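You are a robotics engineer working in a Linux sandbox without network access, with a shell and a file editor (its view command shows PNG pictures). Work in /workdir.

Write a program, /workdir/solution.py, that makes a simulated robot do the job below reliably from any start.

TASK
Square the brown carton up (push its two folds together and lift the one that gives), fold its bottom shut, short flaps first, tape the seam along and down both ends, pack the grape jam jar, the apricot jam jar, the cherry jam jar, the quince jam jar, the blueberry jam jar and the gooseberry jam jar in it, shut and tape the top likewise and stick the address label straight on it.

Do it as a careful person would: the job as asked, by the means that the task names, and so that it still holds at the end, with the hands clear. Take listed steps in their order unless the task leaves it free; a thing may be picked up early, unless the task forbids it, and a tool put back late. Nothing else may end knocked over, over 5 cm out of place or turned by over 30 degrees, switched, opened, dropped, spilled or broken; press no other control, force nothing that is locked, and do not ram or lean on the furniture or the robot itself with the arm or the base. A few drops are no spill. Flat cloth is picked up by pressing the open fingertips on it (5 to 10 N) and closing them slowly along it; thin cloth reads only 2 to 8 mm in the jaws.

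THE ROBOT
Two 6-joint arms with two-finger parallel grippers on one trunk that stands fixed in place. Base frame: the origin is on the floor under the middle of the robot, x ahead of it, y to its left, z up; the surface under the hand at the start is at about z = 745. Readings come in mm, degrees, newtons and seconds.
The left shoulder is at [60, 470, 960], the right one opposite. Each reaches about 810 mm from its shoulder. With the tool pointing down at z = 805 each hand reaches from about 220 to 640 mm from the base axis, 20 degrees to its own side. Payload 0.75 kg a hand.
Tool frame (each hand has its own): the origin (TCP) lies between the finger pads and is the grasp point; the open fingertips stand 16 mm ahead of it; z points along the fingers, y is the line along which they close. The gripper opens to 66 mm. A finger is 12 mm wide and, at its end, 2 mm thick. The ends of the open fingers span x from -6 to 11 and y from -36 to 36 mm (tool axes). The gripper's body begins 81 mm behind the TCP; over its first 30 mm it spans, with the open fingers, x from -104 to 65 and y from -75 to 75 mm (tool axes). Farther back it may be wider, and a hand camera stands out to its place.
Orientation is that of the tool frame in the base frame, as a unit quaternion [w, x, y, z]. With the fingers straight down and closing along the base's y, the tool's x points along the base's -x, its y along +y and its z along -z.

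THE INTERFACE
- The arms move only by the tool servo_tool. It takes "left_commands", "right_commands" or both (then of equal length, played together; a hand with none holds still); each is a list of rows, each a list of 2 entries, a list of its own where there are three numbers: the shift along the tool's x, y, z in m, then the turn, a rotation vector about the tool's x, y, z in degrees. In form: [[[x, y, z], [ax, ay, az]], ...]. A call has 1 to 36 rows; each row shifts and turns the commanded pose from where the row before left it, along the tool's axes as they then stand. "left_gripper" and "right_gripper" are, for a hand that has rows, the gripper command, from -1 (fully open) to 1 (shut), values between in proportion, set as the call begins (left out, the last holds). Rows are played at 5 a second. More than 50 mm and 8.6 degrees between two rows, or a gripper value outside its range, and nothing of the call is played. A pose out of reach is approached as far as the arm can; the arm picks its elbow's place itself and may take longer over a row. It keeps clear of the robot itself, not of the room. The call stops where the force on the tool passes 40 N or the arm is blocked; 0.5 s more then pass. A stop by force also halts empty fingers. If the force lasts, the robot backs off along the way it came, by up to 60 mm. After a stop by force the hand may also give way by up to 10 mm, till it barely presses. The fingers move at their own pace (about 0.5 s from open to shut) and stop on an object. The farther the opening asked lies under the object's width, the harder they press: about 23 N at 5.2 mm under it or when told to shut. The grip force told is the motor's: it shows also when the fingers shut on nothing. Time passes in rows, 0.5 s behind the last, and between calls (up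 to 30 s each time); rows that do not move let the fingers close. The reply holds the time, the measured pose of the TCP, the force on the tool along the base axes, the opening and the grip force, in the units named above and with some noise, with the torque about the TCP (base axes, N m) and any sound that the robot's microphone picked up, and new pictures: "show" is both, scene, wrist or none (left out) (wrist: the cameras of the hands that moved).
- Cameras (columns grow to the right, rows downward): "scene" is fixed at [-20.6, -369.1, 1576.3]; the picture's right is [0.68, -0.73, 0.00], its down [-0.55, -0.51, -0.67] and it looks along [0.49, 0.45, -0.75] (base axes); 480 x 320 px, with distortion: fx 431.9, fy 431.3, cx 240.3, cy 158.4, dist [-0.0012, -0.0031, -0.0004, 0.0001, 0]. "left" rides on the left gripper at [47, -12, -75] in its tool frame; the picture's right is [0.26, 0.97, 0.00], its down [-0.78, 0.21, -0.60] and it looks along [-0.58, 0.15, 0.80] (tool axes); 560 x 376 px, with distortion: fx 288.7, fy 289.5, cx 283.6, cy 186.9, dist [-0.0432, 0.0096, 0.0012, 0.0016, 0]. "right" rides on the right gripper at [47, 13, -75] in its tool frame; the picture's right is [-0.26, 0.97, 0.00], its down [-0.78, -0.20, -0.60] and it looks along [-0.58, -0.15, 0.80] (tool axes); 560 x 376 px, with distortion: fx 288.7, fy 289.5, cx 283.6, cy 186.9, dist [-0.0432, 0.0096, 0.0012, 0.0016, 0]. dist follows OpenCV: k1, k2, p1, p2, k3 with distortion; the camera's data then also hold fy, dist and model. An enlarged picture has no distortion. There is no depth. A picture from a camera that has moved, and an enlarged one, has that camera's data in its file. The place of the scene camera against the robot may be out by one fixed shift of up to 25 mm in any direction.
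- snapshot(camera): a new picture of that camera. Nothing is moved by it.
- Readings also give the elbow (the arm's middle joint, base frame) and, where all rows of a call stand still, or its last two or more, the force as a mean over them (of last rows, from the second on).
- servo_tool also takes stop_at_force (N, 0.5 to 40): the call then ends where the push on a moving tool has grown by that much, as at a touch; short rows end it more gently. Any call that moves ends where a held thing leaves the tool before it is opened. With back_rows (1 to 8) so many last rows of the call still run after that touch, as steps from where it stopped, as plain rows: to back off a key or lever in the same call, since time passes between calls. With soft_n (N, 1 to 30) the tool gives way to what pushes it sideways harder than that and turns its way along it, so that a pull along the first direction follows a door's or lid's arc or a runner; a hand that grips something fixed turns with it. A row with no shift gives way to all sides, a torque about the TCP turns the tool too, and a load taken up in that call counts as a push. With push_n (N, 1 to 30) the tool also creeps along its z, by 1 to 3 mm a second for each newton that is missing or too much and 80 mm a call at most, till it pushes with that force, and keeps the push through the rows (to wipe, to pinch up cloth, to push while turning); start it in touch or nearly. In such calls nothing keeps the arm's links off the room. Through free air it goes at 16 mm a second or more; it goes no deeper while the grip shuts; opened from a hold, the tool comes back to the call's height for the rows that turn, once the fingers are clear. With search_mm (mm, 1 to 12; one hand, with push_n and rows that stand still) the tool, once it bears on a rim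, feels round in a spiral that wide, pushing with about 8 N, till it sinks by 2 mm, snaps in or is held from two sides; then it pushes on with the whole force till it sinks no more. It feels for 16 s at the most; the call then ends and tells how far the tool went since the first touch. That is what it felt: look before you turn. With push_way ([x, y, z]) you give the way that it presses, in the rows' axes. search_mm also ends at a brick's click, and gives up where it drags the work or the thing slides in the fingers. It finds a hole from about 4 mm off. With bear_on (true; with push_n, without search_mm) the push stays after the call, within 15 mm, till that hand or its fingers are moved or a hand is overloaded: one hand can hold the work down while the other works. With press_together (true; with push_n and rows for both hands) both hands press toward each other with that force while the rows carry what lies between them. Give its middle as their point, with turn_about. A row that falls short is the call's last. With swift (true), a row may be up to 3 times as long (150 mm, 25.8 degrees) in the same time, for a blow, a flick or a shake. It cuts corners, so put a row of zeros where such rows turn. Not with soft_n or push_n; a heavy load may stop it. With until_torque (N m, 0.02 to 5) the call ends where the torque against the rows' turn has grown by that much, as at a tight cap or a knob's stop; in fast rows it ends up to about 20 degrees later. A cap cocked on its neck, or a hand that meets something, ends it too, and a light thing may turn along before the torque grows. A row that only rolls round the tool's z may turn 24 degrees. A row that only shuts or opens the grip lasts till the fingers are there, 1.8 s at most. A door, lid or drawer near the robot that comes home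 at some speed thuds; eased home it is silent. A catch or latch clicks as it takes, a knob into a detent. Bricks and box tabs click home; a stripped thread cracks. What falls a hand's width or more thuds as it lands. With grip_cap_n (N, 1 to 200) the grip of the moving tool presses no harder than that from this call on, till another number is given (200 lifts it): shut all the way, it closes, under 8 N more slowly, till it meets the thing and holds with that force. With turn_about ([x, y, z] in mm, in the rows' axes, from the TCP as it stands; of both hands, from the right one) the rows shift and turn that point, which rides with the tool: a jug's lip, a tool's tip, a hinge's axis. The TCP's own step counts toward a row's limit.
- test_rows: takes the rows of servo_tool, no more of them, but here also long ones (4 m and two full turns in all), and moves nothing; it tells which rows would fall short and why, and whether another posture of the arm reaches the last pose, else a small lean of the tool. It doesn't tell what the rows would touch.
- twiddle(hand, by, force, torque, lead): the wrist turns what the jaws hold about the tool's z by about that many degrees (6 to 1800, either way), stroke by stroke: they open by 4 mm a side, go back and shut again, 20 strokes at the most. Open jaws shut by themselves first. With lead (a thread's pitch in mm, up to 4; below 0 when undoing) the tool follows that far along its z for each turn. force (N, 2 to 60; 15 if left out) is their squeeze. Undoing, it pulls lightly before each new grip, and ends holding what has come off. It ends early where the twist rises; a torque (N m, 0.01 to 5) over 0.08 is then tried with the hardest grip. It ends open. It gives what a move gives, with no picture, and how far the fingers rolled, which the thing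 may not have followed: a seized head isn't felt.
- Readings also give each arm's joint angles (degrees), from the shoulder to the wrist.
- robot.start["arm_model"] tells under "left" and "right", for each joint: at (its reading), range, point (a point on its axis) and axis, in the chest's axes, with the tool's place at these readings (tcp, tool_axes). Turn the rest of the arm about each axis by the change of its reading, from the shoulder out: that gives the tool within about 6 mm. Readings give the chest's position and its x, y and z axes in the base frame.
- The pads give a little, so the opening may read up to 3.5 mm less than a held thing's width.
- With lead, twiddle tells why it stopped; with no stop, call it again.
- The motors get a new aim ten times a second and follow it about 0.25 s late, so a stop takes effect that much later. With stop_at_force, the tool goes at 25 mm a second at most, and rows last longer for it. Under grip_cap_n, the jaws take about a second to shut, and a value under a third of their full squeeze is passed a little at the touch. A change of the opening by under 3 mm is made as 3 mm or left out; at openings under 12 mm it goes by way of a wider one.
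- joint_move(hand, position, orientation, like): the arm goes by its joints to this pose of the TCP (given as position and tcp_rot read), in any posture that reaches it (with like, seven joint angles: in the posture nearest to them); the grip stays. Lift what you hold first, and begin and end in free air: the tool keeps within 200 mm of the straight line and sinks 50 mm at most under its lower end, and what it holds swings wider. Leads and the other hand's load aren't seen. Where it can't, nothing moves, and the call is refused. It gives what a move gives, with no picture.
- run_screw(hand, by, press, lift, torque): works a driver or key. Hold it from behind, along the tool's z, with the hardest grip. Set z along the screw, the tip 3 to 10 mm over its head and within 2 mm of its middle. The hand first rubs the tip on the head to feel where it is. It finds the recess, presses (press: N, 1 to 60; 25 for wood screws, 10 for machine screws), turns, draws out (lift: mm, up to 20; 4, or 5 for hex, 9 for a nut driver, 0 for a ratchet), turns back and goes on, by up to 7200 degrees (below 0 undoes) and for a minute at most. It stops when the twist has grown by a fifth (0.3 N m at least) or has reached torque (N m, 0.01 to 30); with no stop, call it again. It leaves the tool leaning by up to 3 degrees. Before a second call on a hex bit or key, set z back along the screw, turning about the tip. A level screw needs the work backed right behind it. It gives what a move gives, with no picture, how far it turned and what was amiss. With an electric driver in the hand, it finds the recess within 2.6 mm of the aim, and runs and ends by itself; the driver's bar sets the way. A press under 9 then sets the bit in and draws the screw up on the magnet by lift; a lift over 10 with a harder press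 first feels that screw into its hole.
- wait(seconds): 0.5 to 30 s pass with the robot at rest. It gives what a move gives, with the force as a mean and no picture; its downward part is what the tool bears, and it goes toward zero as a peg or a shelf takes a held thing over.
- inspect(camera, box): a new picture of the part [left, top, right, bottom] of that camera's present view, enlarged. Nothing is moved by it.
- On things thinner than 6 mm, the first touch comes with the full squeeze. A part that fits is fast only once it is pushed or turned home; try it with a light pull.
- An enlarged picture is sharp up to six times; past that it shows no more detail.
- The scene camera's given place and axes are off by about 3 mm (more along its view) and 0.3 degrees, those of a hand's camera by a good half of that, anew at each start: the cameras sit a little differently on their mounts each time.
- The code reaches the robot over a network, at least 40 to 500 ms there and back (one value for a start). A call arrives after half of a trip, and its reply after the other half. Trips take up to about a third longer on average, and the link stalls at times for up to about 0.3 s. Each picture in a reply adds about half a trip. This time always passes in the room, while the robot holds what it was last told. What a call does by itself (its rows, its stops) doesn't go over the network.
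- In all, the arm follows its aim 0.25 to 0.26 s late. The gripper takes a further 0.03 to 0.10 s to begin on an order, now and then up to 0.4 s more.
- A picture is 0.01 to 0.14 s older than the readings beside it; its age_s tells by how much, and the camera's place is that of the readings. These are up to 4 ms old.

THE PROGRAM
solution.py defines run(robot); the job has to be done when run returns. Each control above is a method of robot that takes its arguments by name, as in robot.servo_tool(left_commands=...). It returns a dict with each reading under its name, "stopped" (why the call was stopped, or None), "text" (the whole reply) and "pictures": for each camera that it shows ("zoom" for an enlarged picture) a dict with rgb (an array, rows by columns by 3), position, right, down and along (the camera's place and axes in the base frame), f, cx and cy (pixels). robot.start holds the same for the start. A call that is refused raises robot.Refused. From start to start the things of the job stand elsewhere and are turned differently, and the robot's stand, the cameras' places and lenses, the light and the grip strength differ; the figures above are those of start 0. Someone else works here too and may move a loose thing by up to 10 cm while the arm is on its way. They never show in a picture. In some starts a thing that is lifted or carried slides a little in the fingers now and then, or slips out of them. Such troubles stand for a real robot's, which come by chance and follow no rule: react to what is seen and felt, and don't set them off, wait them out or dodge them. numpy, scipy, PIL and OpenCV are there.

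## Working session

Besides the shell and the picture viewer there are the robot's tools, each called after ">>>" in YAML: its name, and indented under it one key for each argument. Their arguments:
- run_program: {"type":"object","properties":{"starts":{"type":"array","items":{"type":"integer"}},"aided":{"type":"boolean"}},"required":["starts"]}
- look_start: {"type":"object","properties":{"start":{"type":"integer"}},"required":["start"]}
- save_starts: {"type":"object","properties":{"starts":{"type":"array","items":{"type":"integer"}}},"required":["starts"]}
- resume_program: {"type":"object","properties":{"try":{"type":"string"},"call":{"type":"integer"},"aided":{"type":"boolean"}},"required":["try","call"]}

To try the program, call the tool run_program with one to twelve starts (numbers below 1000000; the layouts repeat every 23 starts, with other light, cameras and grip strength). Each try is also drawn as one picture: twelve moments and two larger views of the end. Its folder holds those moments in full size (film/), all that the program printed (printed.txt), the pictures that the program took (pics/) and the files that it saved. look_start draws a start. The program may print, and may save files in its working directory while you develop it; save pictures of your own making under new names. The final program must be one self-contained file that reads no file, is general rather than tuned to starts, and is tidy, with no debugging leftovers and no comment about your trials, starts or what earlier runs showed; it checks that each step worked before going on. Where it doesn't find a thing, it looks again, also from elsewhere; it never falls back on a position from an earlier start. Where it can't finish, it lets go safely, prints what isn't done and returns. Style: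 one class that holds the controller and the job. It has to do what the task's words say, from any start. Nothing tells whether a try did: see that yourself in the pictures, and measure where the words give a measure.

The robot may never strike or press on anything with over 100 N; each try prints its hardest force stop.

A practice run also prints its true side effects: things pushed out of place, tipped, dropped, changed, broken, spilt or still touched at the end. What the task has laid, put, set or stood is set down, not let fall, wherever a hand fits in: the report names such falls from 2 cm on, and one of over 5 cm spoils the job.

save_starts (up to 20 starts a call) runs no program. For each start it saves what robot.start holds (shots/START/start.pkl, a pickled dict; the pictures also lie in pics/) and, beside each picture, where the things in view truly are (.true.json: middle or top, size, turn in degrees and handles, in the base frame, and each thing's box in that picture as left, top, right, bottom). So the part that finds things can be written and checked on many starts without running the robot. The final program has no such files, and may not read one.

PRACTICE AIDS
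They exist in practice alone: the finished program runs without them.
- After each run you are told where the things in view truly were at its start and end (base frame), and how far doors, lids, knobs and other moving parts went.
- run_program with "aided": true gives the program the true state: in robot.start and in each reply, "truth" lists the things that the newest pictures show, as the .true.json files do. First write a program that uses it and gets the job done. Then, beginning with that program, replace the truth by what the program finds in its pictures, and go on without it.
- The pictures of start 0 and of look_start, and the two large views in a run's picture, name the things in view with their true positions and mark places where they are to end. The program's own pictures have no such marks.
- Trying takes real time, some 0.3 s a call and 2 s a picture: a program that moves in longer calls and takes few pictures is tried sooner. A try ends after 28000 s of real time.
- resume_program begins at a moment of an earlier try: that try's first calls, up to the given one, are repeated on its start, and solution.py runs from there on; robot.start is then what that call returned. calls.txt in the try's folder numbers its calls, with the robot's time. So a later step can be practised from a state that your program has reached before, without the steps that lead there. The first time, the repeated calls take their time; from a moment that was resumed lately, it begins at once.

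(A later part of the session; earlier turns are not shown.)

View /workdir/v/m.png

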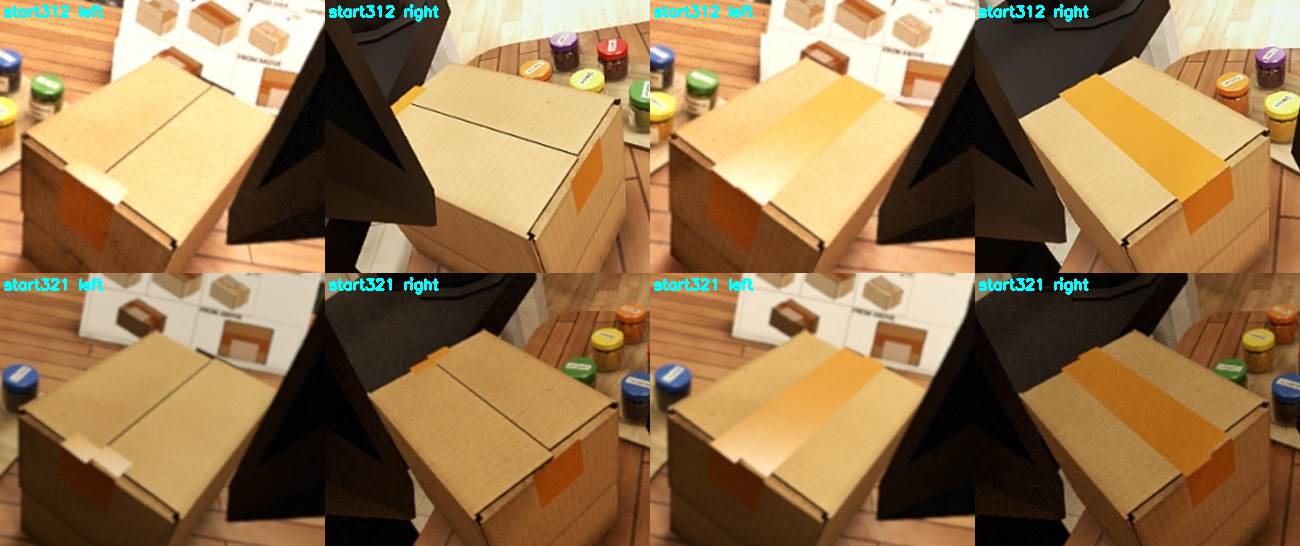

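```bash
cd /workdir && python3 - <<'EOF'
import re
for run in ('158_start312','158_start321','140_start280','140_start285','136_start269','126_start200'):
    L=open(f'runs/{run}/log.txt').read().split('\n')
    idx=[i for i,l in enumerate(L) if ' tape_end:' in l and '|l' in l]
    for i in idx[:3 if '158' in run else 1]:
        print('###',run,L[i-1],L[i-2][:30])
        for l in L[i+1:i+24]:
            if 'hold_aside' in l: break
            print('  ',re.sub(r'\s+',' ',l)[:130])
EOF
python3 - <<'EOF'
import glob,re
n=0
for f in sorted(glob.glob('/workdir/runs/1[2-5][0-9]_*/log.txt')):
    for l in open(f):
        if l.startswith('heard'):
            n+=1
            if l.count('snap')>1 or not l.strip().endswith('snap'): print(f.split('/')[3],l.strip())
print(n)
EOF
```

```text
### 158_start312 SWERVE (-13, -5) 0   seat [47.  -7.1 36. ] 0.44 t
   .302 p run_tape:2095 |r [415 -31 1067] e[2.5 0.1 0.1] F[5 5 -3] w22 g32
   . roller [131. 6. -34.] vs model [-8. 2. 1.] box [-6. -2. 0.]
   .304 p run_tape:2096 |r [421 -26 1066] e[1.6 -2.6 -2.4] F[0 -3 -7] w22 g32
   . roller [117. -2. -37.] vs model [-9. -1. 0.] box [-6. -2. 0.]
   .306 p bear:1147 |r [414 -20 1067] e[-5.6 3.6 -1.3] F[4 -1 -4] w22 g32 HEARD rip
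   .307 p bear:1152 |r [409 -17 1067] e[-4.4 3.7 -0.8] F[9 6 0] w22 g32
   .308 p bear:1152 |r [406 -16 1066] e[-3.7 2.5 -1.9] F[3 -2 -6] w22 g32
   .309 p run_tape:2098 |r [403 -15 1091] e[-6.7 3.4 -1.8] F[0 -6 -9] w22 g32
   . roller [116. 19. -13.] vs model [12. 18. -1.] box [-6. -2. 0.]
   .311 p run_tape:2107 |r [378 -13 1119] e[-2.8 2.6 0.9] F[4 6 0] w22 g32
   . roller [108. 26. 18.] vs model [ 8. 21. 2.] box [ 4. -2. 0.]
   .313 p run_tape:2109 |r [366 -8 1114] e[-0.1 -1.3 -0.2] F[-4 -5 -8] w22 g32
   . roller [98. 21. 13.] vs model [ 9. 20. 1.] box [ 4. -2. 0.]
   .315 p bear:1147 |r [366 -8 1114] e[0.5 -1.5 -0.5] F[2 2 4] w22 g32
   .316 p run_tape:2116 |r [330 14 1112] e[0 -0.5 -2.6] F[-1 -1 1] w23 g32
   . roller [63. 19. 12.] vs model [16. 19. 3.] box [ 4. -2. 0.]
### 158_start312 SWERVE (-15, -5) 4   seat [46.8 -5.2 37. ] 0.43 t
   .438 p run_tape:2095 |r [453 -58 1068] e[0.8 -0.3 0.4] F[1 0 -5] w22 g32
   . roller [128. -0. -35.] vs model [-9. -2. -0.] box [-6. -1. 0.]
   .440 p run_tape:2096 |r [453 -52 1068] e[1.2 -1.7 -0.6] F[-2 -3 -4] w22 g32
   . roller [118. -3. -36.] vs model [-7. -3. 0.] box [-6. -1. 0.]
   .442 p bear:1147 |r [447 -47 1068] e[-4.9 3.2 -0.4] F[1 -9 -7] w22 g32 HEARD rip
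   .443 p bear:1152 |r [444 -44 1069] e[-3.9 3.7 0.4] F[7 1 -3] w22 g32
   .444 p bear:1152 |r [441 -41 1070] e[-2.8 4.1 1.4] F[5 -1 -3] w22 g32
   .445 p bear:1152 |r [440 -40 1070] e[-1.4 3.4 2 ] F[7 2 -1] w22 g32
   .446 p run_tape:2098 |r [438 -41 1091] e[-3.7 3.1 -2.7] F[7 0 -4] w22 g32 HEARD rip
   . roller [117. 10. -13.] vs model [11. 9. -1.] box [-6. -1. 0.]
   .448 p run_tape:2107 |r [419 -37 1119] e[-1.8 1.9 0.7] F[3 2 -4] w22 g32
   . roller [106. 16. 16.] vs model [ 7. 13. 0.] box [ 6. -1. 0.]
   .450 p run_tape:2109 |r [406 -30 1117] e[-0.2 -0.2 2.5] F[-1 1 -6] w22 g32
   . roller [91. 14. 13.] vs model [ 6. 13. -1.] box [ 6. -1. 0.]
   .452 p bear:1147 |r [406 -30 1116] e[-0.1 -0.7 1.3] F[0 1 4] w22 g32
   .453 p run_tape:2116 |r [375 -9 1115] e[3.6 -2.3 0.4] F[-1 -2 2] w22 g32
   . roller [56. 14. 12.] vs model [ 5. 13. -0.] box [ 6. -1. 0.]
### 158_start312 SWERVE (-15, 0) 6   seat [46.2 -4.8 37.4] 0.36 t
   .572 p run_tape:2095 |r [425 -49 1069] e[-1 0.6 0.8] F[0 2 -5] w22 g32
   . roller [127. -0. -36.] vs model [-9. -0. -2.] box [-8. -1. 0.]
   .574 p run_tape:2096 |r [426 -42 1068] e[-0.7 -0.2 -0.9] F[-2 -2 -7] w22 g32
   . roller [117. -2. -38.] vs model [-6. -2. -2.] box [-8. -1. 0.]
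   .576 p bear:1147 |r [423 -38 1070] e[-3.9 3.4 0.7] F[8 3 -1] w22 g32 HEARD rip
   .577 p bear:1152 |r [420 -36 1071] e[-2.6 3.1 1.7] F[6 -1 -4] w22 g32
   .578 p bear:1152 |r [419 -36 1069] e[-2.4 1.5 0.3] F[5 -4 -6] w22 g32
   .579 p bear:1152 |r [417 -35 1070] e[-2.7 1.7 0.7] F[3 -4 -6] w22 g32
   .580 p run_tape:2098 |r [416 -34 1090] e[-4 2.8 -3.6] F[4 -4 -6] w22 g32 HEARD rip
   . roller [117. 4. -15.] vs model [ 6. 4. -2.] box [-8. -1. 0.]
   .582 p run_tape:2107 |r [395 -30 1119] e[-2.8 1.9 0.5] F[1 1 -4] w22 g32 HEARD rip
   . roller [100. 5. 14.] vs model [-3. 3. -2.] box [ 1. -1. 0.]
   .584 p run_tape:2109 |r [386 -22 1117] e[1.2 -0.3 2.7] F[2 2 -4] w22 g32
   . roller [91. 7. 12.] vs model [-1. 4. -3.] box [ 1. -1. 0.]
   .586 p bear:1147 |r [385 -22 1117] e[0.7 -0.2 2.5] F[1 2 5] w22 g32
   .587 p bear:1152 |r [384 -22 1117] e[-0.3 -0.6 -0.3] F[0 1 4] w22 g32
   .588 p run_tape:2116 |r [354 1 1117] e[3.3 -3.1 -0.7] F[-3 -8 -1] w22 g32 HEARD rip
   . roller [53. 1. 12.] vs model [-1. 1. -2.] box [ 1. -2. -2.]
### 158_start321 SWERVE (-13, -4) 3   seat [46.5 -8.2 36.5] 0.34 t
   .323 p run_tape:2095 |r [418 -39 1068] e[-0.7 -0.1 0.4] F[2 2 -4] w22 g32
   . roller [130. -1. -35.] vs model [-1. -0. -0.] box [-2. 0. 0.]
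   .325 p run_tape:2096 |r [427 -31 1069] e[0.9 0.4 0.4] F[2 3 -3] w22 g33
   . roller [118. 1. -35.] vs model [-0. -1. -0.] box [-2. 0. 0.]
   .327 p bear:1147 |r [422 -27 1069] e[-4.1 4.2 0.3] F[8 2 -4] w22 g33 HEARD rip
   .328 p bear:1152 |r [417 -24 1068] e[-4.1 4.3 -0.1] F[6 2 -5] w22 g33
   .329 p bear:1152 |r [415 -23 1068] e[-2.3 2.7 -0.2] F[6 -1 -3] w22 g33
   .330 p bear:1152 |r [414 -23 1068] e[-1.5 2.2 -0.4] F[7 1 -5] w22 g33
   .331 p run_tape:2098 |r [412 -23 1091] e[-3.6 2.3 -2.7] F[4 -3 -7] w22 g33 HEARD rip
   . roller [117. 10. -14.] vs model [14. 11. -2.] box [-2. 0. 0.]
   .333 p run_tape:2107 |r [385 -18 1119] e[-2.1 2.4 0.4] F[4 5 -2] w22 g33
   . roller [106. 17. 16.] vs model [11. 15. 0.] box [10. 0. 0.]
   .335 p run_tape:2109 |r [373 -13 1116] e[1 -1 1] F[2 4 -4] w22 g33
   . roller [94. 16. 12.] vs model [10. 16. -1.] box [10. 0. 0.]
   .337 p bear:1147 |r [373 -13 1115] e[1 -1.2 0.9] F[0 2 5] w22 g33
   .338 p run_tape:2116 |r [342 9 1115] e[4.7 -2.1 0.2] F[1 0 3] w22 g33
   . roller [57. 14. 12.] vs model [10. 14. -0.] box [10. 0. 0.]
### 158_start321 SWERVE (-13, -3) 0   seat [46.5 -7.  37.4] 0.34 t
   .434 p run_tape:2095 |r [417 -36 1069] e[-0.6 1.1 0.6] F[4 4 -4] w22 g33
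   . roller [129. -1. -32.] vs model [-1. -0. 2.] box [-2. 2. 0.]
   .436 p run_tape:2096 |r [425 -30 1068] e[-0.6 0.3 -0.5] F[-1 -2 -6] w22 g33
   . roller [118. -3. -33.] vs model [-0. -1. 3.] box [-2. 2. 0.]
   .438 p bear:1147 |r [422 -27 1068] e[-3.7 3.1 -0.4] F[2 -6 -7] w22 g33 HEARD rip
   .439 p bear:1152 |r [419 -25 1069] e[-2.7 3.1 0.4] F[6 0 -4] w22 g33
   .440 p bear:1152 |r [418 -24 1069] e[-1.4 2.6 0.8] F[8 3 -2] w22 g33
   .441 p run_tape:2098 |r [416 -23 1091] e[-3.9 3 -2.2] F[6 -2 -6] w22 g33 HEARD rip
   . roller [117. 8. -12.] vs model [10. 10. 0.] box [-2. 2. 0.]
   .443 p run_tape:2107 |r [388 -18 1120] e[-2.3 4.2 1.3] F[4 7 0] w22 g33
   . roller [105. 10. 19.] vs model [7. 9. 2.] box [5. 2. 0.]
   .445 p run_tape:2109 |r [375 -13 1113] e[-0.9 0.3 -1.7] F[-3 -4 -8] w22 g33
   . roller [93. 6. 12.] vs model [ 6. 10. 1.] box [5. 2. 0.]
   .447 p bear:1147 |r [376 -13 1113] e[-0.2 0 -1.3] F[0 -2 3] w22 g33 HEARD rip
   .448 p run_tape:2116 |r [344 8 1113] e[2.9 -1.6 -1.9] F[-1 -5 1] w22 g34 HEARD rip
   . roller [56. 8. 12.] vs model [ 6. 11. 2.] box [5. 2. 0.]
### 140_start280 SWERVE (-13, -3) 0   seat [47.1 -7.2 36.5] 0.43 
   .290 p run_tape:2087 |r [409 -41 1068] e[0.2 -0.3 0.3] F[1 1 -4] w22
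   .291 p run_tape:2088 |r [416 -35 1066] e[-0.4 -1.6 -2.1] F[0 0 -6] w22
   .292 p bear:1140 |r [413 -31 1067] e[-3.8 2.8 -0.5] F[6 0 -5] w22 HEARD rip
   .293 p bear:1145 |r [408 -28 1067] e[-4.4 3.5 -1 ] F[6 1 -5] w22
   .294 p bear:1145 |r [406 -26 1067] e[-3.1 2.9 -0.7] F[8 4 -3] w22
   .295 p bear:1145 |r [404 -25 1068] e[-2.1 2.7 -0.4] F[8 3 -3] w22
   .296 p run_tape:2090 |r [403 -23 1091] e[-3.4 3.8 -1.8] F[8 2 -3] w22 HEARD rip
   .297 p run_tape:2099 |r [374 -21 1116] e[-2.9 2.4 -1.8] F[1 0 -7] w22
   .298 p run_tape:2101 |r [363 -15 1114] e[0.4 -0.9 -0.2] F[0 0 -4] w22
   .299 p bear:1140 |r [363 -15 1112] e[-0.2 -0.9 -2.4] F[-1 -3 2] w22
   .300 p bear:1145 |r [363 -15 1111] e[0.3 -0.8 -0.1] F[-2 -4 0] w22
   .301 p run_tape:2108 |r [331 5 1111] e[4.1 -2.9 -0.1] F[1 2 5] w22
### 140_start285 SWERVE (-13, -6) 3   seat [46.8 -8.6 36.4] 0.39 
   .280 p run_tape:2087 |r [420 -31 1068] e[0 -0.5 0 ] F[1 0 -4] w22
   .281 p run_tape:2088 |r [428 -25 1068] e[0.6 -1.8 -0.4] F[1 0 -4] w22
   .282 p bear:1140 |r [422 -20 1068] e[-5.3 3.7 0.3] F[3 -5 -6] w22 HEARD rip
   .283 p bear:1145 |r [418 -18 1068] e[-3.7 2.9 0.1] F[8 4 -3] w22
   .284 p bear:1145 |r [416 -16 1069] e[-3.1 3.2 0.5] F[9 6 -2] w22
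   .285 p bear:1145 |r [415 -15 1069] e[-2 2.6 0.7] F[8 3 -2] w22
   .286 p run_tape:2090 |r [412 -15 1090] e[-4.5 2.4 -3.2] F[2 -6 -8] w22
   .287 p run_tape:2099 |r [387 -12 1120] e[-1.1 1.6 1.6] F[5 8 1] w22
   .288 p run_tape:2101 |r [373 -6 1114] e[0.1 -1.2 -0.1] F[-3 -5 -8] w22
   .289 p bear:1140 |r [373 -6 1113] e[-0.5 -0.9 -1.5] F[-3 -2 2] w22
   .290 p run_tape:2108 |r [341 13 1113] e[4 -3.6 -1.9] F[-1 -3 0] w22
### 136_start269 SWERVE (-15, -5) 2   seat [47.5 -7.  36.8] 0.42 
   .258 p run_tape:2080 |r [419 -26 1068] e[0.2 0.2 1.5] F[4 3 -2] w22
   .259 p run_tape:2081 |r [419 -22 1067] e[0.6 -3 -0.2] F[-2 -5 -7] w22
   .260 p bear:1138 |r [411 -15 1068] e[-7.5 4 0.6] F[0 -8 -7] w22 HEARD rip
   .261 p bear:1143 |r [403 -10 1068] e[-7.5 5.4 0.7] F[4 1 -3] w23
   .262 p bear:1143 |r [402 -9 1069] e[-5.6 4.5 1.2] F[8 2 -1] w23
   .263 p run_tape:2083 |r [400 -8 1091] e[-7.8 5.2 -2.1] F[6 2 -4] w23
   .264 p run_tape:2092 |r [384 -8 1117] e[-2.1 2.7 -0.6] F[5 7 -1] w23
   .265 p run_tape:2093 |r [371 -1 1114] e[0.3 1.3 0.7] F[-1 0 -6] w23
   .266 p bear:1138 |r [375 -6 1110] e[4 -2.9 -3.9] F[0 -2 -1] w23
   .267 p bear:1143 |r [378 -10 1102] e[6.7 -7.5 -8.7] F[1 -6 -3] w23
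   .268 p bear:1143 |r [380 -11 1090] e[8.7 -8.6 -13.3] F[3 0 -2] w23
   .269 p run_tape:2095 |r [359 1 1087] e[25.7 -16.9 -15.7] F[5 -6 -7] w24
122_start77 heard ripsnap, rip, rip, ripriprip, ripsnap
123_start80 heard ripripriprip, rip, ripsnap, ripriprip, snap
126_start194 heard ripripripriprip, rip, rip, ripripripripripripsnap, ripsnap
126_start200 heard ripripsnap, rip, ripripripsnap
126_start206 heard ripripripripriprip, rip, ripripsnap, ripsnap
129_start243 heard ripripriprip, riprip, rip, ripriprip, snap, ripripsnap
136_start273 heard ripripriprip, rip, ripriprip
140_start280 heard ripripsnap, ripripripsnap
158_start312 heard ripsnapripriprip, snap
158_start312 heard ripripsnapripripriprip, snap
158_start321 heard ripripsnap, ripripripsnap
146
```

```bash
cd /workdir && sed -n 1,162p p3_ctl.py; grep -n "GUN\b\|def gun_axes" -A6 p1_geo.py | sed -n 1,60p; ls *.md notes* 2>/dev/null
```

```text
class Packer:
    """The controller of both arms, the camera work and the job.

    Whatever goes wrong in a step raises RuntimeError; the step is then tried anew from a fresh look.
    """

    def __init__(self, robot):
        self.robot, self.last = robot, robot.start
        self.arm = dict(AS_READ)
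        self.errors = {hand: np.zeros(14) for hand in HANDS}
        self.load = {hand: NO_LOAD for hand in HANDS}
        self.command, self.q, self.slack, self.push = {}, {}, {}, {}
        self.things = {"unseen": [block((0, -900, 0), (900, 900, TABLE + 110)),
                                  block((0, -320, 0), (20, 320, 400), vec(590, 0, TABLE), rot(EY, 20))]}
        self.tint, self.survey_turns = {hand: np.zeros(2) for hand in HANDS}, cycle((0, -18, -9))
        self.places, self.doubts, self.way_back, self.jar, self.sought = {}, {}, {}, None, set()
        self.box, self.gun_home, self.seat, self.steepest, self.swerve = None, None, GRASP, -13, 0
        self.heard, self.strips, self.undone = "", [0, 0], []
        for hand in HANDS:
            self.resync(hand)

    # ------------------------------------------------------------------ arm control

    def call(self, tool, **arguments):
        reply = getattr(self.robot, tool)(**arguments)
        if "left_position" in reply:
            self.last = reply
        self.heard += str(reply.get("heard", ""))
        return reply

    def read_pose(self, hand):
        w, x, y, z = self.last[hand + "_tcp_rot"]
        return vec(*self.last[hand + "_position"]), Rotation.from_quat([x, y, z, w]).as_matrix()

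    def read_joints(self, hand):
        q = np.delete(vec(*self.last[hand + "_joint angles"]), 2)
        exact = ik(AS_READ[hand], self.read_pose(hand), q)
        return q if exact is None or abs(exact - q).max() > 1 else exact

    def measured(self, hand):
        """Where the tool truly is."""
        return fk(self.arm[hand], self.read_joints(hand) + self.errors[hand][:6])

    def aim(self, hand):
        """Where the tool was last meant to be."""
        return fk(self.arm[hand], self.q[hand])

    def lag(self, hand, spot=TIP):
        """How far a point of the tool is from where it was meant to be."""
        (p, R), (p0, R0) = self.measured(hand), self.aim(hand)
        return p + R @ spot - p0 - R0 @ spot

    def resync(self, hand):
        """Take the present pose as the commanded one, as the robot does after a stop."""
        self.command[hand] = self.read_pose(hand)
        self.q[hand] = self.read_joints(hand) + self.errors[hand][:6]
        self.slack[hand], self.push[hand] = np.zeros(6), np.r_[0, 0, 0, TIP]

    def release(self, hand):
        """Note that the hand holds nothing any more; a jar will be somewhere under it."""
        if hand == "left" and self.jar:
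            self.put(self.jar, vec(*self.measured(hand)[0][:2], LID_LEVEL))
            self.jar = None
        self.load[hand] = NO_LOAD
        self.way_back.pop(hand, None)

    def motor_pose(self, hand):
        """The pose to command so that the soft joints come to their aim against gravity, friction and the push."""
        give = sag(self.arm[hand], self.q[hand], self.load[hand], self.push[hand])
        drag = (FRICTION + FRICTION_OF_LOAD * abs(give)) * self.slack[hand]
        return fk(AS_READ[hand], self.q[hand] - give + drag - self.errors[hand][:6])

    def check(self, reply, hands):
        """Raise if the call was stopped or fell short."""
        short = [hand for hand in hands if f"{hand} hand out of reach" in reply["text"]]
        for hand in HANDS if reply["stopped"] else short:
            self.resync(hand)
        for hand in hands:
            if f"({hand} hand): the held thing left" in (reply["stopped"] or ""):
                self.release(hand)
        if reply["stopped"] or short:
            raise RuntimeError(reply["stopped"] or f"the {short[0]} hand fell short")

    def play(self, paths, grips=None, pushes=None, **options):
        """Move the hands through their lists of poses together, and let them come to rest.

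        On the way each hand's push goes over to the one given: a force and, if not the fingertips, its place.
        """
        count, plans = max(len(poses) for poses in paths.values()), {}
        for hand, poses in paths.items():
            angles = follow(self.arm[hand], poses, self.q[hand])
            if angles is None or margin(angles - self.errors[hand][:6]) < 1.5:
                raise RuntimeError(f"the {hand} hand can't reach its place")
            angles = [self.q[hand], *angles] + [angles[-1]] * (count + 2 - len(poses))
            slack, old, plans[hand] = self.slack[hand], self.push[hand], []
            new = np.r_[(pushes or {}).get(hand, old), TIP][:6]
            for k, (before, q) in enumerate(zip(angles, angles[1:])):
                slack = np.clip(slack + (q - before) / 0.15, -1, 1)
                plans[hand].append((q, slack, old + (new - old) * min(1, (k + 1) / count)))
            plans[hand].append((angles[-1], np.zeros(6), new))
        for first in range(0, count + 3, 36):
            arguments = dict(options)
            for hand, plan in plans.items():
                rows = arguments[hand + "_commands"] = []
                for self.q[hand], self.slack[hand], self.push[hand] in plan[first:first + 36]:
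                    (p0, R0), (p, R) = self.command[hand], self.motor_pose(hand)
                    share = 1 / max(1, np.linalg.norm(p - p0) / 49, np.linalg.norm(rotvec(R0.T @ R)) / 8.5)
                    shift, turn = share * (p - p0), share * rotvec(R0.T @ R)
                    rows.append([(shift @ R0 / 1000).tolist(), turn.tolist()])
                    self.command[hand] = p0 + shift, R0 @ rot(turn)
                if hand in (grips or {}):
                    arguments[hand + "_gripper"] = float(1 - np.clip(grips[hand], 0, 66) / 33)
            self.check(self.call("servo_tool", **arguments), paths)

    def move(self, hand, *waypoints, step=20.0, turn=6.0, about=TIP, grip=None, push=None, **options):
        poses = line(self.aim(hand), waypoints or [self.aim(hand)] * 2, step, turn, about)
        self.play({hand: poses}, None if grip is None else {hand: grip},
                  None if push is None else {hand: np.r_[push, about]}, **options)

    def move_both(self, makers, *keys, step=12.0, grip=None, pushes=None, **options):
        """Both hands go in step through the poses that their makers give for the keys."""
        paths = {hand: [self.aim(hand)] for hand in HANDS}
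        for key in keys:
            legs = {hand: line(paths[hand][-1], [makers[hand](*key)], step) for hand in HANDS}
            count = max(len(leg) for leg in legs.values())
            for hand, leg in legs.items():
                (p0, R0), (p, R) = paths[hand][-1], leg[-1]
                paths[hand] += [tips_at((p0 + R0 @ TIP) * (1 - t) + (p + R @ TIP) * t, R0 @ rot(rotvec(R0.T @ R), t))
                                for t in np.arange(1, count + 1) / count]
        self.play({hand: poses[1:] for hand, poses in paths.items()},
                  None if grip is None else dict.fromkeys(HANDS, grip), pushes, **options)

    def shift(self, hand, by, **options):
        self.move(hand, moved(self.aim(hand), by), **options)

    def grip(self, hand, width, **options):
        self.move(hand, grip=width, **options)
        return self.last[hand + "_gripper_width"]

    def settle(self, hand, within=1.2):
        """In free air, close up on the aim."""
        for _ in range(4):
            if np.linalg.norm(self.lag(hand)) < within:
                return
            error = self.q[hand] - self.read_joints(hand) - self.errors[hand][:6]
            self.slack[hand] = np.sign(error) * (abs(error) * LEVERS > within / 4)
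            self.play({hand: [self.aim(hand)]})

    def bear(self, hand, force, spot=TIP, most=12.0):
        """Press with the force, and tell how far from the aim the surface was met; the aim goes there."""
        way, total = unit(force), 0.0
        self.move(hand, push=force, about=spot)
        for _ in range(3):
            further = np.clip(total + self.lag(hand, spot) @ way, -most, most) - total
            if abs(further) < 1.5:
                break
            self.shift(hand, further * way, step=3)
            total += further
        return total * way

313:GUN = [block((-65, -11, -15), (70, 11, 15)), block((70, -30, -29), (180, 78, 29)),
314-       block((150, -47, -29), (246, 0, 29))]
315-
316-
317-def bulk(name, x):
318-    """Blocks round the named thing, given its place and its yaw (of a jar: the height of its lid)."""
319-    place, axes = vec(*x[:2], TABLE), rot(EZ, x[2])
--
322:    return {"tape gun": [(place + axes @ middle + (GUN_LEVEL - TABLE) * EZ, axes, half) for middle, _, half in GUN],
323-            "label": [block((-33, -60, 0), (85, 60, 75), place, axes), block((-60, -41, 50), (57, 41, 76), place, axes)],
324-            "board": [block((-135, -90, -30), (135, 90, 10), place, axes)],
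325-            "leaflet": [block((0, -210, 0), (20, 210, 282), place, axes @ rot(EY, 20))]}[name]
326-
327-
328-def finger_skin(width):
--
587:def gun_axes(u, tilt):
588-    """The gun's axes as it runs against the way u, roller down; a negative tilt has the roller trail."""
589-    x, z = slant(-u, tilt), np.cross(u, EZ)
590-    return np.c_[x, np.cross(z, x), z]
```

```bash
cd /workdir; python3 - <<'EOF'
import glob,re,numpy as np
V=lambda s:[np.array([float(x) for x in m.split()]) for m in re.findall(r'\[([-\d. ]+)\]',s)]
for f in sorted(glob.glob('runs/1[2-5][0-9]_*/log.txt')):
    L=open(f).read().split('\n')
    if not any(l.startswith('.   roller') for l in L): continue
    for i in [i for i,l in enumerate(L) if ' tape_end:' in l and '|l' in l]:
        sw=[l for l in L[:i] if l.startswith('SWERVE')][-1]; R=[];H=''
        for l in L[i+1:i+90]:
            if l.startswith('.   roller'): R.append(V(l))
            if l.startswith('heard'): H=l; break
        if len(R)>6: print(f.split('/')[1].ljust(13),sw[7:17],'dU %3d dV %3d'%tuple(R[2][1][:2]-R[1][1][:2]),'lat',[int(r[0][1]) for r in R[1:7]],'SNAP' if H.count('snap')>1 else '')
EOF
sed -n '/tape_end:/,/hold_aside/p' runs/140_start291/log.txt | head -48 | cut -c1-110
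```

```text
158_start312  (-13, -5)  dU  21 dV  19 lat [-2, 19, 26, 21, 19, 14] SNAP
158_start312  (-15, -5)  dU  18 dV  12 lat [-3, 10, 16, 14, 14, 13] SNAP
158_start312  (-15, 0) 6 dU  12 dV   6 lat [-2, 4, 5, 7, 1, -2] 
158_start321  (-13, -4)  dU  14 dV  12 lat [1, 10, 17, 16, 14, 12] SNAP
158_start321  (-13, -3)  dU  10 dV  11 lat [-3, 8, 10, 6, 8, 5] 
.298 p tape_end:2181 |l [307 31 931] e[-0.5 -1 -0.1] F[0 0 15] w66
.299 p run_tape:2087 |r [424 -33 1069] e[0 -0.9 1.2] F[0 3 -4] w22
.300 p run_tape:2088 |r [430 -26 1068] e[-1.8 -1 -0.1] F[-4 -6 -8] w22
.301 p bear:1140 |r [422 -19 1069] e[-9.7 6.4 0.9] F[1 -3 -5] w22
.302 p bear:1145 |r [412 -11 1069] e[-10.8 7.7 0.9] F[4 -2 -4] w22
.303 p run_tape:2090 |r [411 -11 1091] e[-11.2 8.5 -1.9] F[5 3 -5] w22
NO RIP
.304 p run_tape:2094 |r [423 -30 1093] e[-1.1 2.3 0.7] F[5 8 -2] w22
.305 p run_tape:2087 |r [423 -31 1069] e[-1 1.5 1.3] F[3 2 -5] w22
.306 p run_tape:2088 |r [431 -27 1069] e[-1.1 -1.3 0.8] F[-1 0 -5] w22
.307 p bear:1140 |r [416 -14 1070] e[-15.9 11.6 1.8] F[5 0 -4] w22
.308 p bear:1145 |r [410 -11 1069] e[-7.6 5.2 0.8] F[4 0 -4] w22
.309 p run_tape:2090 |r [409 -10 1091] e[-9.3 6.5 -2.1] F[4 -2 -6] w22
NO RIP
.310 p run_tape:2094 |r [425 -34 1090] e[0.7 -1.7 -2.9] F[-2 -3 -7] w22
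.311 p run_tape:2087 |r [425 -33 1068] e[0.5 -0.6 0.6] F[3 2 -4] w22
.312 p run_tape:2088 |r [431 -28 1067] e[-0.6 -2.4 -1.3] F[0 -1 -4] w22
.313 p bear:1140 |r [414 -13 1067] e[-18.8 12.7 -1.3] F[2 -2 -7] w22
.314 p bear:1145 |r [409 -11 1067] e[-4.5 2.5 -1.1] F[4 -3 -5] w22
.315 p run_tape:2090 |r [406 -8 1090] e[-8 5.2 -2.7] F[5 1 -4] w23
NO RIP
.316 p run_tape:2094 |r [426 -35 1092] e[1.3 -2 -0.2] F[2 1 -4] w22
.317 p run_tape:2096 |r [425 -36 1152] e[0.1 -0.7 0.3] F[2 3 -2] w22
TROUBLE wrapped:2717/close_end:2175/tape_end:2182/run_tape:2097 the tape doesn't stick to the carton call 317
.318 p let_go:2506 |l [308 30 936] e[0.2 -1.8 4.9] F[0 1 3] w66
.319 p draw_off:2496 |l [306 33 985] e[-1.8 1.2 -1.4] F[-2 5 -3] w66
.320 p let_go:2503 |r [424 -37 1166] e[-1 -1.8 -1.4] F[-3 -8 -9] w22
  seat [48.6 -9.1 43.3] 0.35 
.322 p glide:1155 |r [483 -587 940] e[0.3 0.7 -0.1] F[2 1 2] w22
.323 p glide:1155 |r [352 -545 849] e[-1.3 1 -1.2] F[-2 0 -11] w22
  seat [46.7 -9.6 39.7] 0.56 
.325 p put_gun:2062 |r [319 -544 790] e[1.2 1.4 0.1] F[0 2 -7] w22
.326 p put_gun:2063 |r [321 -545 767] e[3.5 0.1 2.6] F[1 0 0] w22
.327 p put_gun:2067 |r [321 -546 766] e[3.1 -0.2 1.8] F[2 1 7] w22
.328 p put_gun:2068 |r [320 -547 765] e[2 -1.2 1 ] F[-4 1 -4] w56
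.329 p draw_off:2496 |r [317 -545 818] e[-1.2 0 -1.3] F[-2 -2 -2] w56
.330 p let_go:2506 |r [318 -543 818] e[-0.5 2.1 -1.2] F[0 2 -2] w66
.331 p draw_off:2496 |r [319 -545 875] e[0.5 0.9 1 ] F[2 2 -1] w66
.332 s park:1288 |l [287 295 1127] e[-0.5 -0.6 -4.7] F[0 -1 -6] w66
.333 s park:1288 |r [416 -558 1015] e[-2.2 -1.6 0.3] F[-6 0 -3] w66
.334 s park:1288 |r [288 -298 1130] e[0.1 -2.3 -1.7] F[-5 -2 -6] w66
.337 s look:1362 |l [183 164 1160] e[0.2 2.6 -0.3] F[-3 8 -8] w66
.339 s park:1288 |l [289 295 1133] e[1.6 -1.3 1.3] F[6 -4 6] w66
.340 s look:1362 |r [183 -131 1161] e[-0.1 -2.9 0.8] F[-3 -9 -6] w66
.342 s park:1288 |r [289 -294 1132] e[1.4 1.6 0.5] F[5 4 5] w66
  BOX 328 17 y-33.9 r0 k93.0 [90 90 90 90|1 3 1 -0] 0.70/769
  BOX 327 17 y-34.2 r0 k91.9 [50 86 54 88|1 2 2 0] 0.79/478
.345 s shut_flaps:1945 |r [257 -69 1028] e[2.3 -0.2 6.7] F[0 1 3] w66
```

```bash
cd /workdir && ls && sed -n '/def run_tape/,/def tape_end/p' p5_job.py
```

```text
__pycache__
bak
cal.pkl
cal10.py
cal11.py
cal12.py
cal8.py
cal9.py
chk.py
chk2.py
core.py
des.py
dev.py
dev2.py
dry.py
drysum.sh
e1.py
e10.py
e2.py
e3.py
e4.py
e5.py
e6.py
e7.py
e8.py
e9.py
ed.py
ends.py
fin.py
final.py
gun.py
lay.py
lg.sh
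m1.py
m2.py
m3.py
m4.py
mk.sh
mksurv.py
mktruth.py
mont.py
old
p1_geo.py
p2_img.py
p2b_fit.py
p3_ctl.py
p4_vis.py
p5_job.py
pics
pr_a.py
pr_j.py
probe.py
runs
savecal.py
shots
show.sh
sk.py
sm.sh
solution.py
st.py
start0
surv
t1.py
t10.py
t11.py
t12.py
t13.py
t14.py
t15.py
t16.py
t17.py
t18.py
t19.py
t2.py
t20.py
t21.py
t22.py
t23.py
t24.py
t25.py
t26.py
t3.py
t30.py
t31.py
t32.py
t33.py
t4.py
t40.py
t41.py
t42.py
t43.py
t44.py
t45.py
t46.py
t47.py
t48.py
t49.py
t5.py
t50.py
t51.py
t52.py
t53.py
t54.py
t55.py
t56.py
t57.py
t58.py
t59.py
t6.py
t60.py
t61.py
t62.py
t63.py
t64.py
t65.py
t66.py
t67.py
t68.py
t69.py
t7.py
t70.py
t71.py
t72.py
t73.py
t74.py
t8.py
t9.py
tapes.py
tp.sh
truth
v
vt.py
    def run_tape(self, press):
        """Roll tape up the far wall, along the seam and down the near wall, and cut it there.

        On the far wall the gun stands steep, or its side plate would keep the roller off. On the near one it gives in
        the jaws, and the hand follows up.
        """
        (M, u, v), (point, R) = self.upright(), seat_of(self.seat)
        spot, shift = (ROLLER - point) @ R, np.zeros(3)

        def roll(*keys, step=6, push=None, give=0):
            self.move("right", *[self.taping(*key, shift + give) for key in keys], step=step, turn=3, about=spot,
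                      push=None if push is None else push[0] * u + push[1] * EZ)
            self.note_roller(M + 50.25 * EZ + shift, u)

        self.heard = ""
        for harder in range(3):
            roll((135, 25, -19), (130, -35, -18), step=15, push=(0, 0))
            roll((121, -35, -14), (116, -35, -13), step=3)
            wall = self.bear("right", -(7 + harder) * u, spot, 12 + 5 * harder)
            roll((116, -10, -13), step=4, give=wall)
            if "rip" in self.heard:
                break
            self.note("NO RIP")
            roll((130, -10, -18), push=(0, 0))
        else:
            roll((135, 50, -19))
            raise RuntimeError("the tape doesn't stick to the carton")
        shift += wall
        roll((116, 4, -16), (109, 16, -19), step=4, push=(-1, 0))
        for along in (92, 76, 60):
            roll((along + 3, 18, -19), (along, 12, -19), step=4, push=(0, 0))
            top = self.bear("right", -12 * EZ, spot)
            if top[2] > -9:
                break
            self.note("BEHIND THE EDGE")
            roll((along + 8, 18, -19), step=4, push=(0, 0))
        shift += top
        roll((50, 12, -19), step=8)
        self.hold_aside(M, u, v)
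        roll((-40, 12, -25), (-95, 12, -40), step=10)
        roll((-108, 12, -45), step=4, push=(-2, -8))
        roll((-122, 8, -48), (-126, -4, -51), step=4, push=(0, 0))
        roll((-122, -14, -55), (-116, -14, -55), step=2)
        shift += self.bear("right", 6 * u, spot, 6)
        give = np.zeros(3)
        for height in (-22, -31, -40):
            give += self.bear("right", press * u, spot, max(0, 18 - give @ u))
            self.note("  give", round(give @ u))
            roll((-116, height, -55), step=4, give=give)
        for farther in (0, 2, 4):
            roll((-115, -42 - farther, -48), (farther / 2 - 114, -42 - farther, farther - 36), push=(6, 0), give=give / 2)
            if "snap" in self.heard:
                break
            self.note("NO SNAP")
        roll((-126, -38, -36), push=(0, 0))
        roll((-136, -10, -36), (-140, 30, -30))
        self.note("heard", self.heard)
        self.shift("left", 60 * EZ, push=0 * EZ)
        roll((-100, 55, -28), (0, 55, -25), (135, 50, -19), step=20)

    def hold_aside(self, M, u, v):
        """The left hand leaves the seam and holds the carton down beside it."""
        def pressing(roll, height):
            return tips_at(M + 52 * v - 15 * u + (HINGE[0] + 5 + height) * EZ, frame(slant(-v, 45), y=roll * u))

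        side = self.plan("left", pressing, [(1,), (-1,)], [(50,), (0,)])
        self.move("left", *[moved(self.aim("left"), by) for by in (15 * EZ, 60 * EZ - 30 * u + 60 * v)],
                  step=12, push=0 * EZ)
        self.go("left", side(50), side(0))
        self.move("left", side(0), step=8)
        self.move("left", side(-1), side(-1), push=-25 * EZ)

    def taped(self):
        """Look at the shut carton from both ends: does tape run along the seam and down them?"""
        M, u, v = self.upright()
        top, seams, walls = M + (HINGE[0] + BOARD / 2) * EZ, [], []

        def covered(points):
            pixels = project(view, points[:, None] + vec(-50, -42, 42, 50, -10, 0, 10)[:, None] * v)
            yellow = sample(likeness(view, "card"), pixels)[..., 3]
            return np.median(yellow[:, 4:], 1) - np.median(yellow[:, :4], 1) > 0.15

        for hand in HANDS:
            end = SIDE[hand] * u
            view = self.look(hand, top + 80 * end, yaw_of(-end) - 30 * SIDE[hand], (45, 55), (280, 240))
            self.park(hand)
            seams.append(covered(top + np.arange(-88, 89, 8)[:, None] * u))
            walls.append(covered(top + (LONG + BOARD) * end - np.arange(10, 31, 5)[:, None] * EZ).mean())
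            self.note_views("taped", [view])
        self.note("  tape", np.any(seams, 0).mean(), walls)
        return np.any(seams, 0).mean() > 0.9 and min(walls) > 0.7

    def close_end(self, empty):
        """Shut the upper flaps and tape them; a strip that falls short gets another over it, up to three."""
        while not (self.strips[empty] and is_shut(self.box) and self.taped()):
            self.find_carton(self.box, *[changed(self.box, upper=SPRUNG)] * bool(is_shut(self.box)))
            if self.strips[empty] >= 3:
                if not is_shut(self.box):
                    raise RuntimeError("the tape doesn't hold the flaps")
                self.undone.append("taping down both ends")
                return
            self.centre(not empty)
            self.shut_flaps(empty)
            self.mark("shut%d" % empty)
            self.tape_end(empty)

    def tape_end(self, empty):
```

```bash
cd /workdir && sed -n '/def bear/,/^    def [a-z_]*(/p' p3_ctl.py; grep -n "    def " p5_job.py
```

```text
    def bear(self, hand, force, spot=TIP, most=12.0):
        """Press with the force, and tell how far from the aim the surface was met; the aim goes there."""
        way, total = unit(force), 0.0
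        self.move(hand, push=force, about=spot)
        for _ in range(3):
            further = np.clip(total + self.lag(hand, spot) @ way, -most, most) - total
            if abs(further) < 1.5:
                break
            self.shift(hand, further * way, step=3)
            total += further
        return total * way

    def glide(self, hand, q):
4:    def site(self, points, x, y, enough=40):
10:    def at_work(self, state):
12:        def placed(place):
15:        def points(place):
20:    def opening(self, state):
22:        def planned(side):
37:    def lay_out(self):
39:        def score(state):
43:        def as_goal(state):
68:    def room_to_squeeze(self, state, hand, facing, along):
71:    def way_to_slide(self, goal):
78:        def state(node):
82:        def free(node):
86:        def fits(node, hand, facing, along):
89:        def room(node, grip):
111:    def slide(self, goal):
133:    def open_up(self):
169:    def standing(self, skew):
171:        def sited(line):
179:    def standing_up(self, lying, upright, any_way=False):
181:        def way(hand, about, spot, pitch, roll):
192:    def pinch(self, hand):
196:    def carry(self, hand, poses, end):
215:    def turn_to(self, place, yaw):
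228:    def square_up(self):
234:        def room(hand):
266:    def shove(self, place, yaw):
277:        def keys(share):
281:        def planned(share, turn):
297:    def centre(self, loaded=False, slack=1.7):
306:    def set_up(self):
326:    def upright(self):
333:    def roll_flap(self, flap, farthest, rest):
338:        def rolling(along, lean, roll, angle, back=0):
341:        def score(option):
361:    def crease_short_flaps(self, deepest):
392:    def hold_short_flaps(self):
413:    def start_long_flap(self, empty):
434:    def shut_flaps(self, empty):
450:        def pushing(middle, side, roll, angle, radius, out=0):
468:        def astride(along, side, roll, angle, radius, out=0):
487:    def holding_gun(self, place, axes, spot=np.zeros(3)):
492:    def resting_gun(self, place, height=0, nose=0):
496:    def taping(self, along, height, tilt, shift=0):
506:    def plan_taping(self):
508:        def score(option):
518:    def take_gun(self):
541:    def bear_gun(self, seat):
545:    def see_gun(self):
552:    def check_gun(self):
558:    def put_gun(self):
560:        def way(place):
563:        def score(place):
581:    def run_tape(self, press):
590:        def roll(*keys, step=6, push=None, give=0):
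641:    def hold_aside(self, M, u, v):
643:        def pressing(roll, height):
653:    def taped(self):
658:        def covered(points):
673:    def close_end(self, empty):
687:    def tape_end(self, empty):
700:    def righting(self, lying):
704:        def score(option):
712:    def tip_over(self):
717:        def lying(x, y, turned):
720:        def keys(x, y, turned):
727:        def planned(*place):
730:        def score(place):
751:    def turn_over(self):
766:    def spread_flaps(self):
770:        def rolling(flap, farthest, lean, roll, share, back=0):
785:    def spare_places(self, name):
793:    def turn_jar(self, name, middle, yaws, last):
800:        def poses(yaw, lean, roll, turn, place, swing):
805:        def score(option):
835:    def grip_jar(self, name, way):
841:    def stand_jar(self, name):
850:    def pack(self, name):
863:        def lid(height=0):
868:        def in_carton(pitch, lean, height):
872:        def at_jar(pitch, lean, turn, height):
877:        def poses(*option):
881:        def score(option):
916:    def stick_label(self):
922:        def taking(turn, lean, roll, along, height):
926:        def laying(turn, lean, roll, along, height):
930:        def wiping(lean, turn, roll, along, height):
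933:        def poses(option):
937:        def score(option):
972:    def on_label(self, along, height):
977:    def labelled(self):
987:    def label(self):
996:    def retrace(self, hand, poses):
1002:    def draw_off(self, hand):
1009:    def let_go(self, *hands):
1020:    def recover(self):
1025:    def persist(self, step, recover, tries=7):
1037:    def steps(self):
1046:    def work(self):
```

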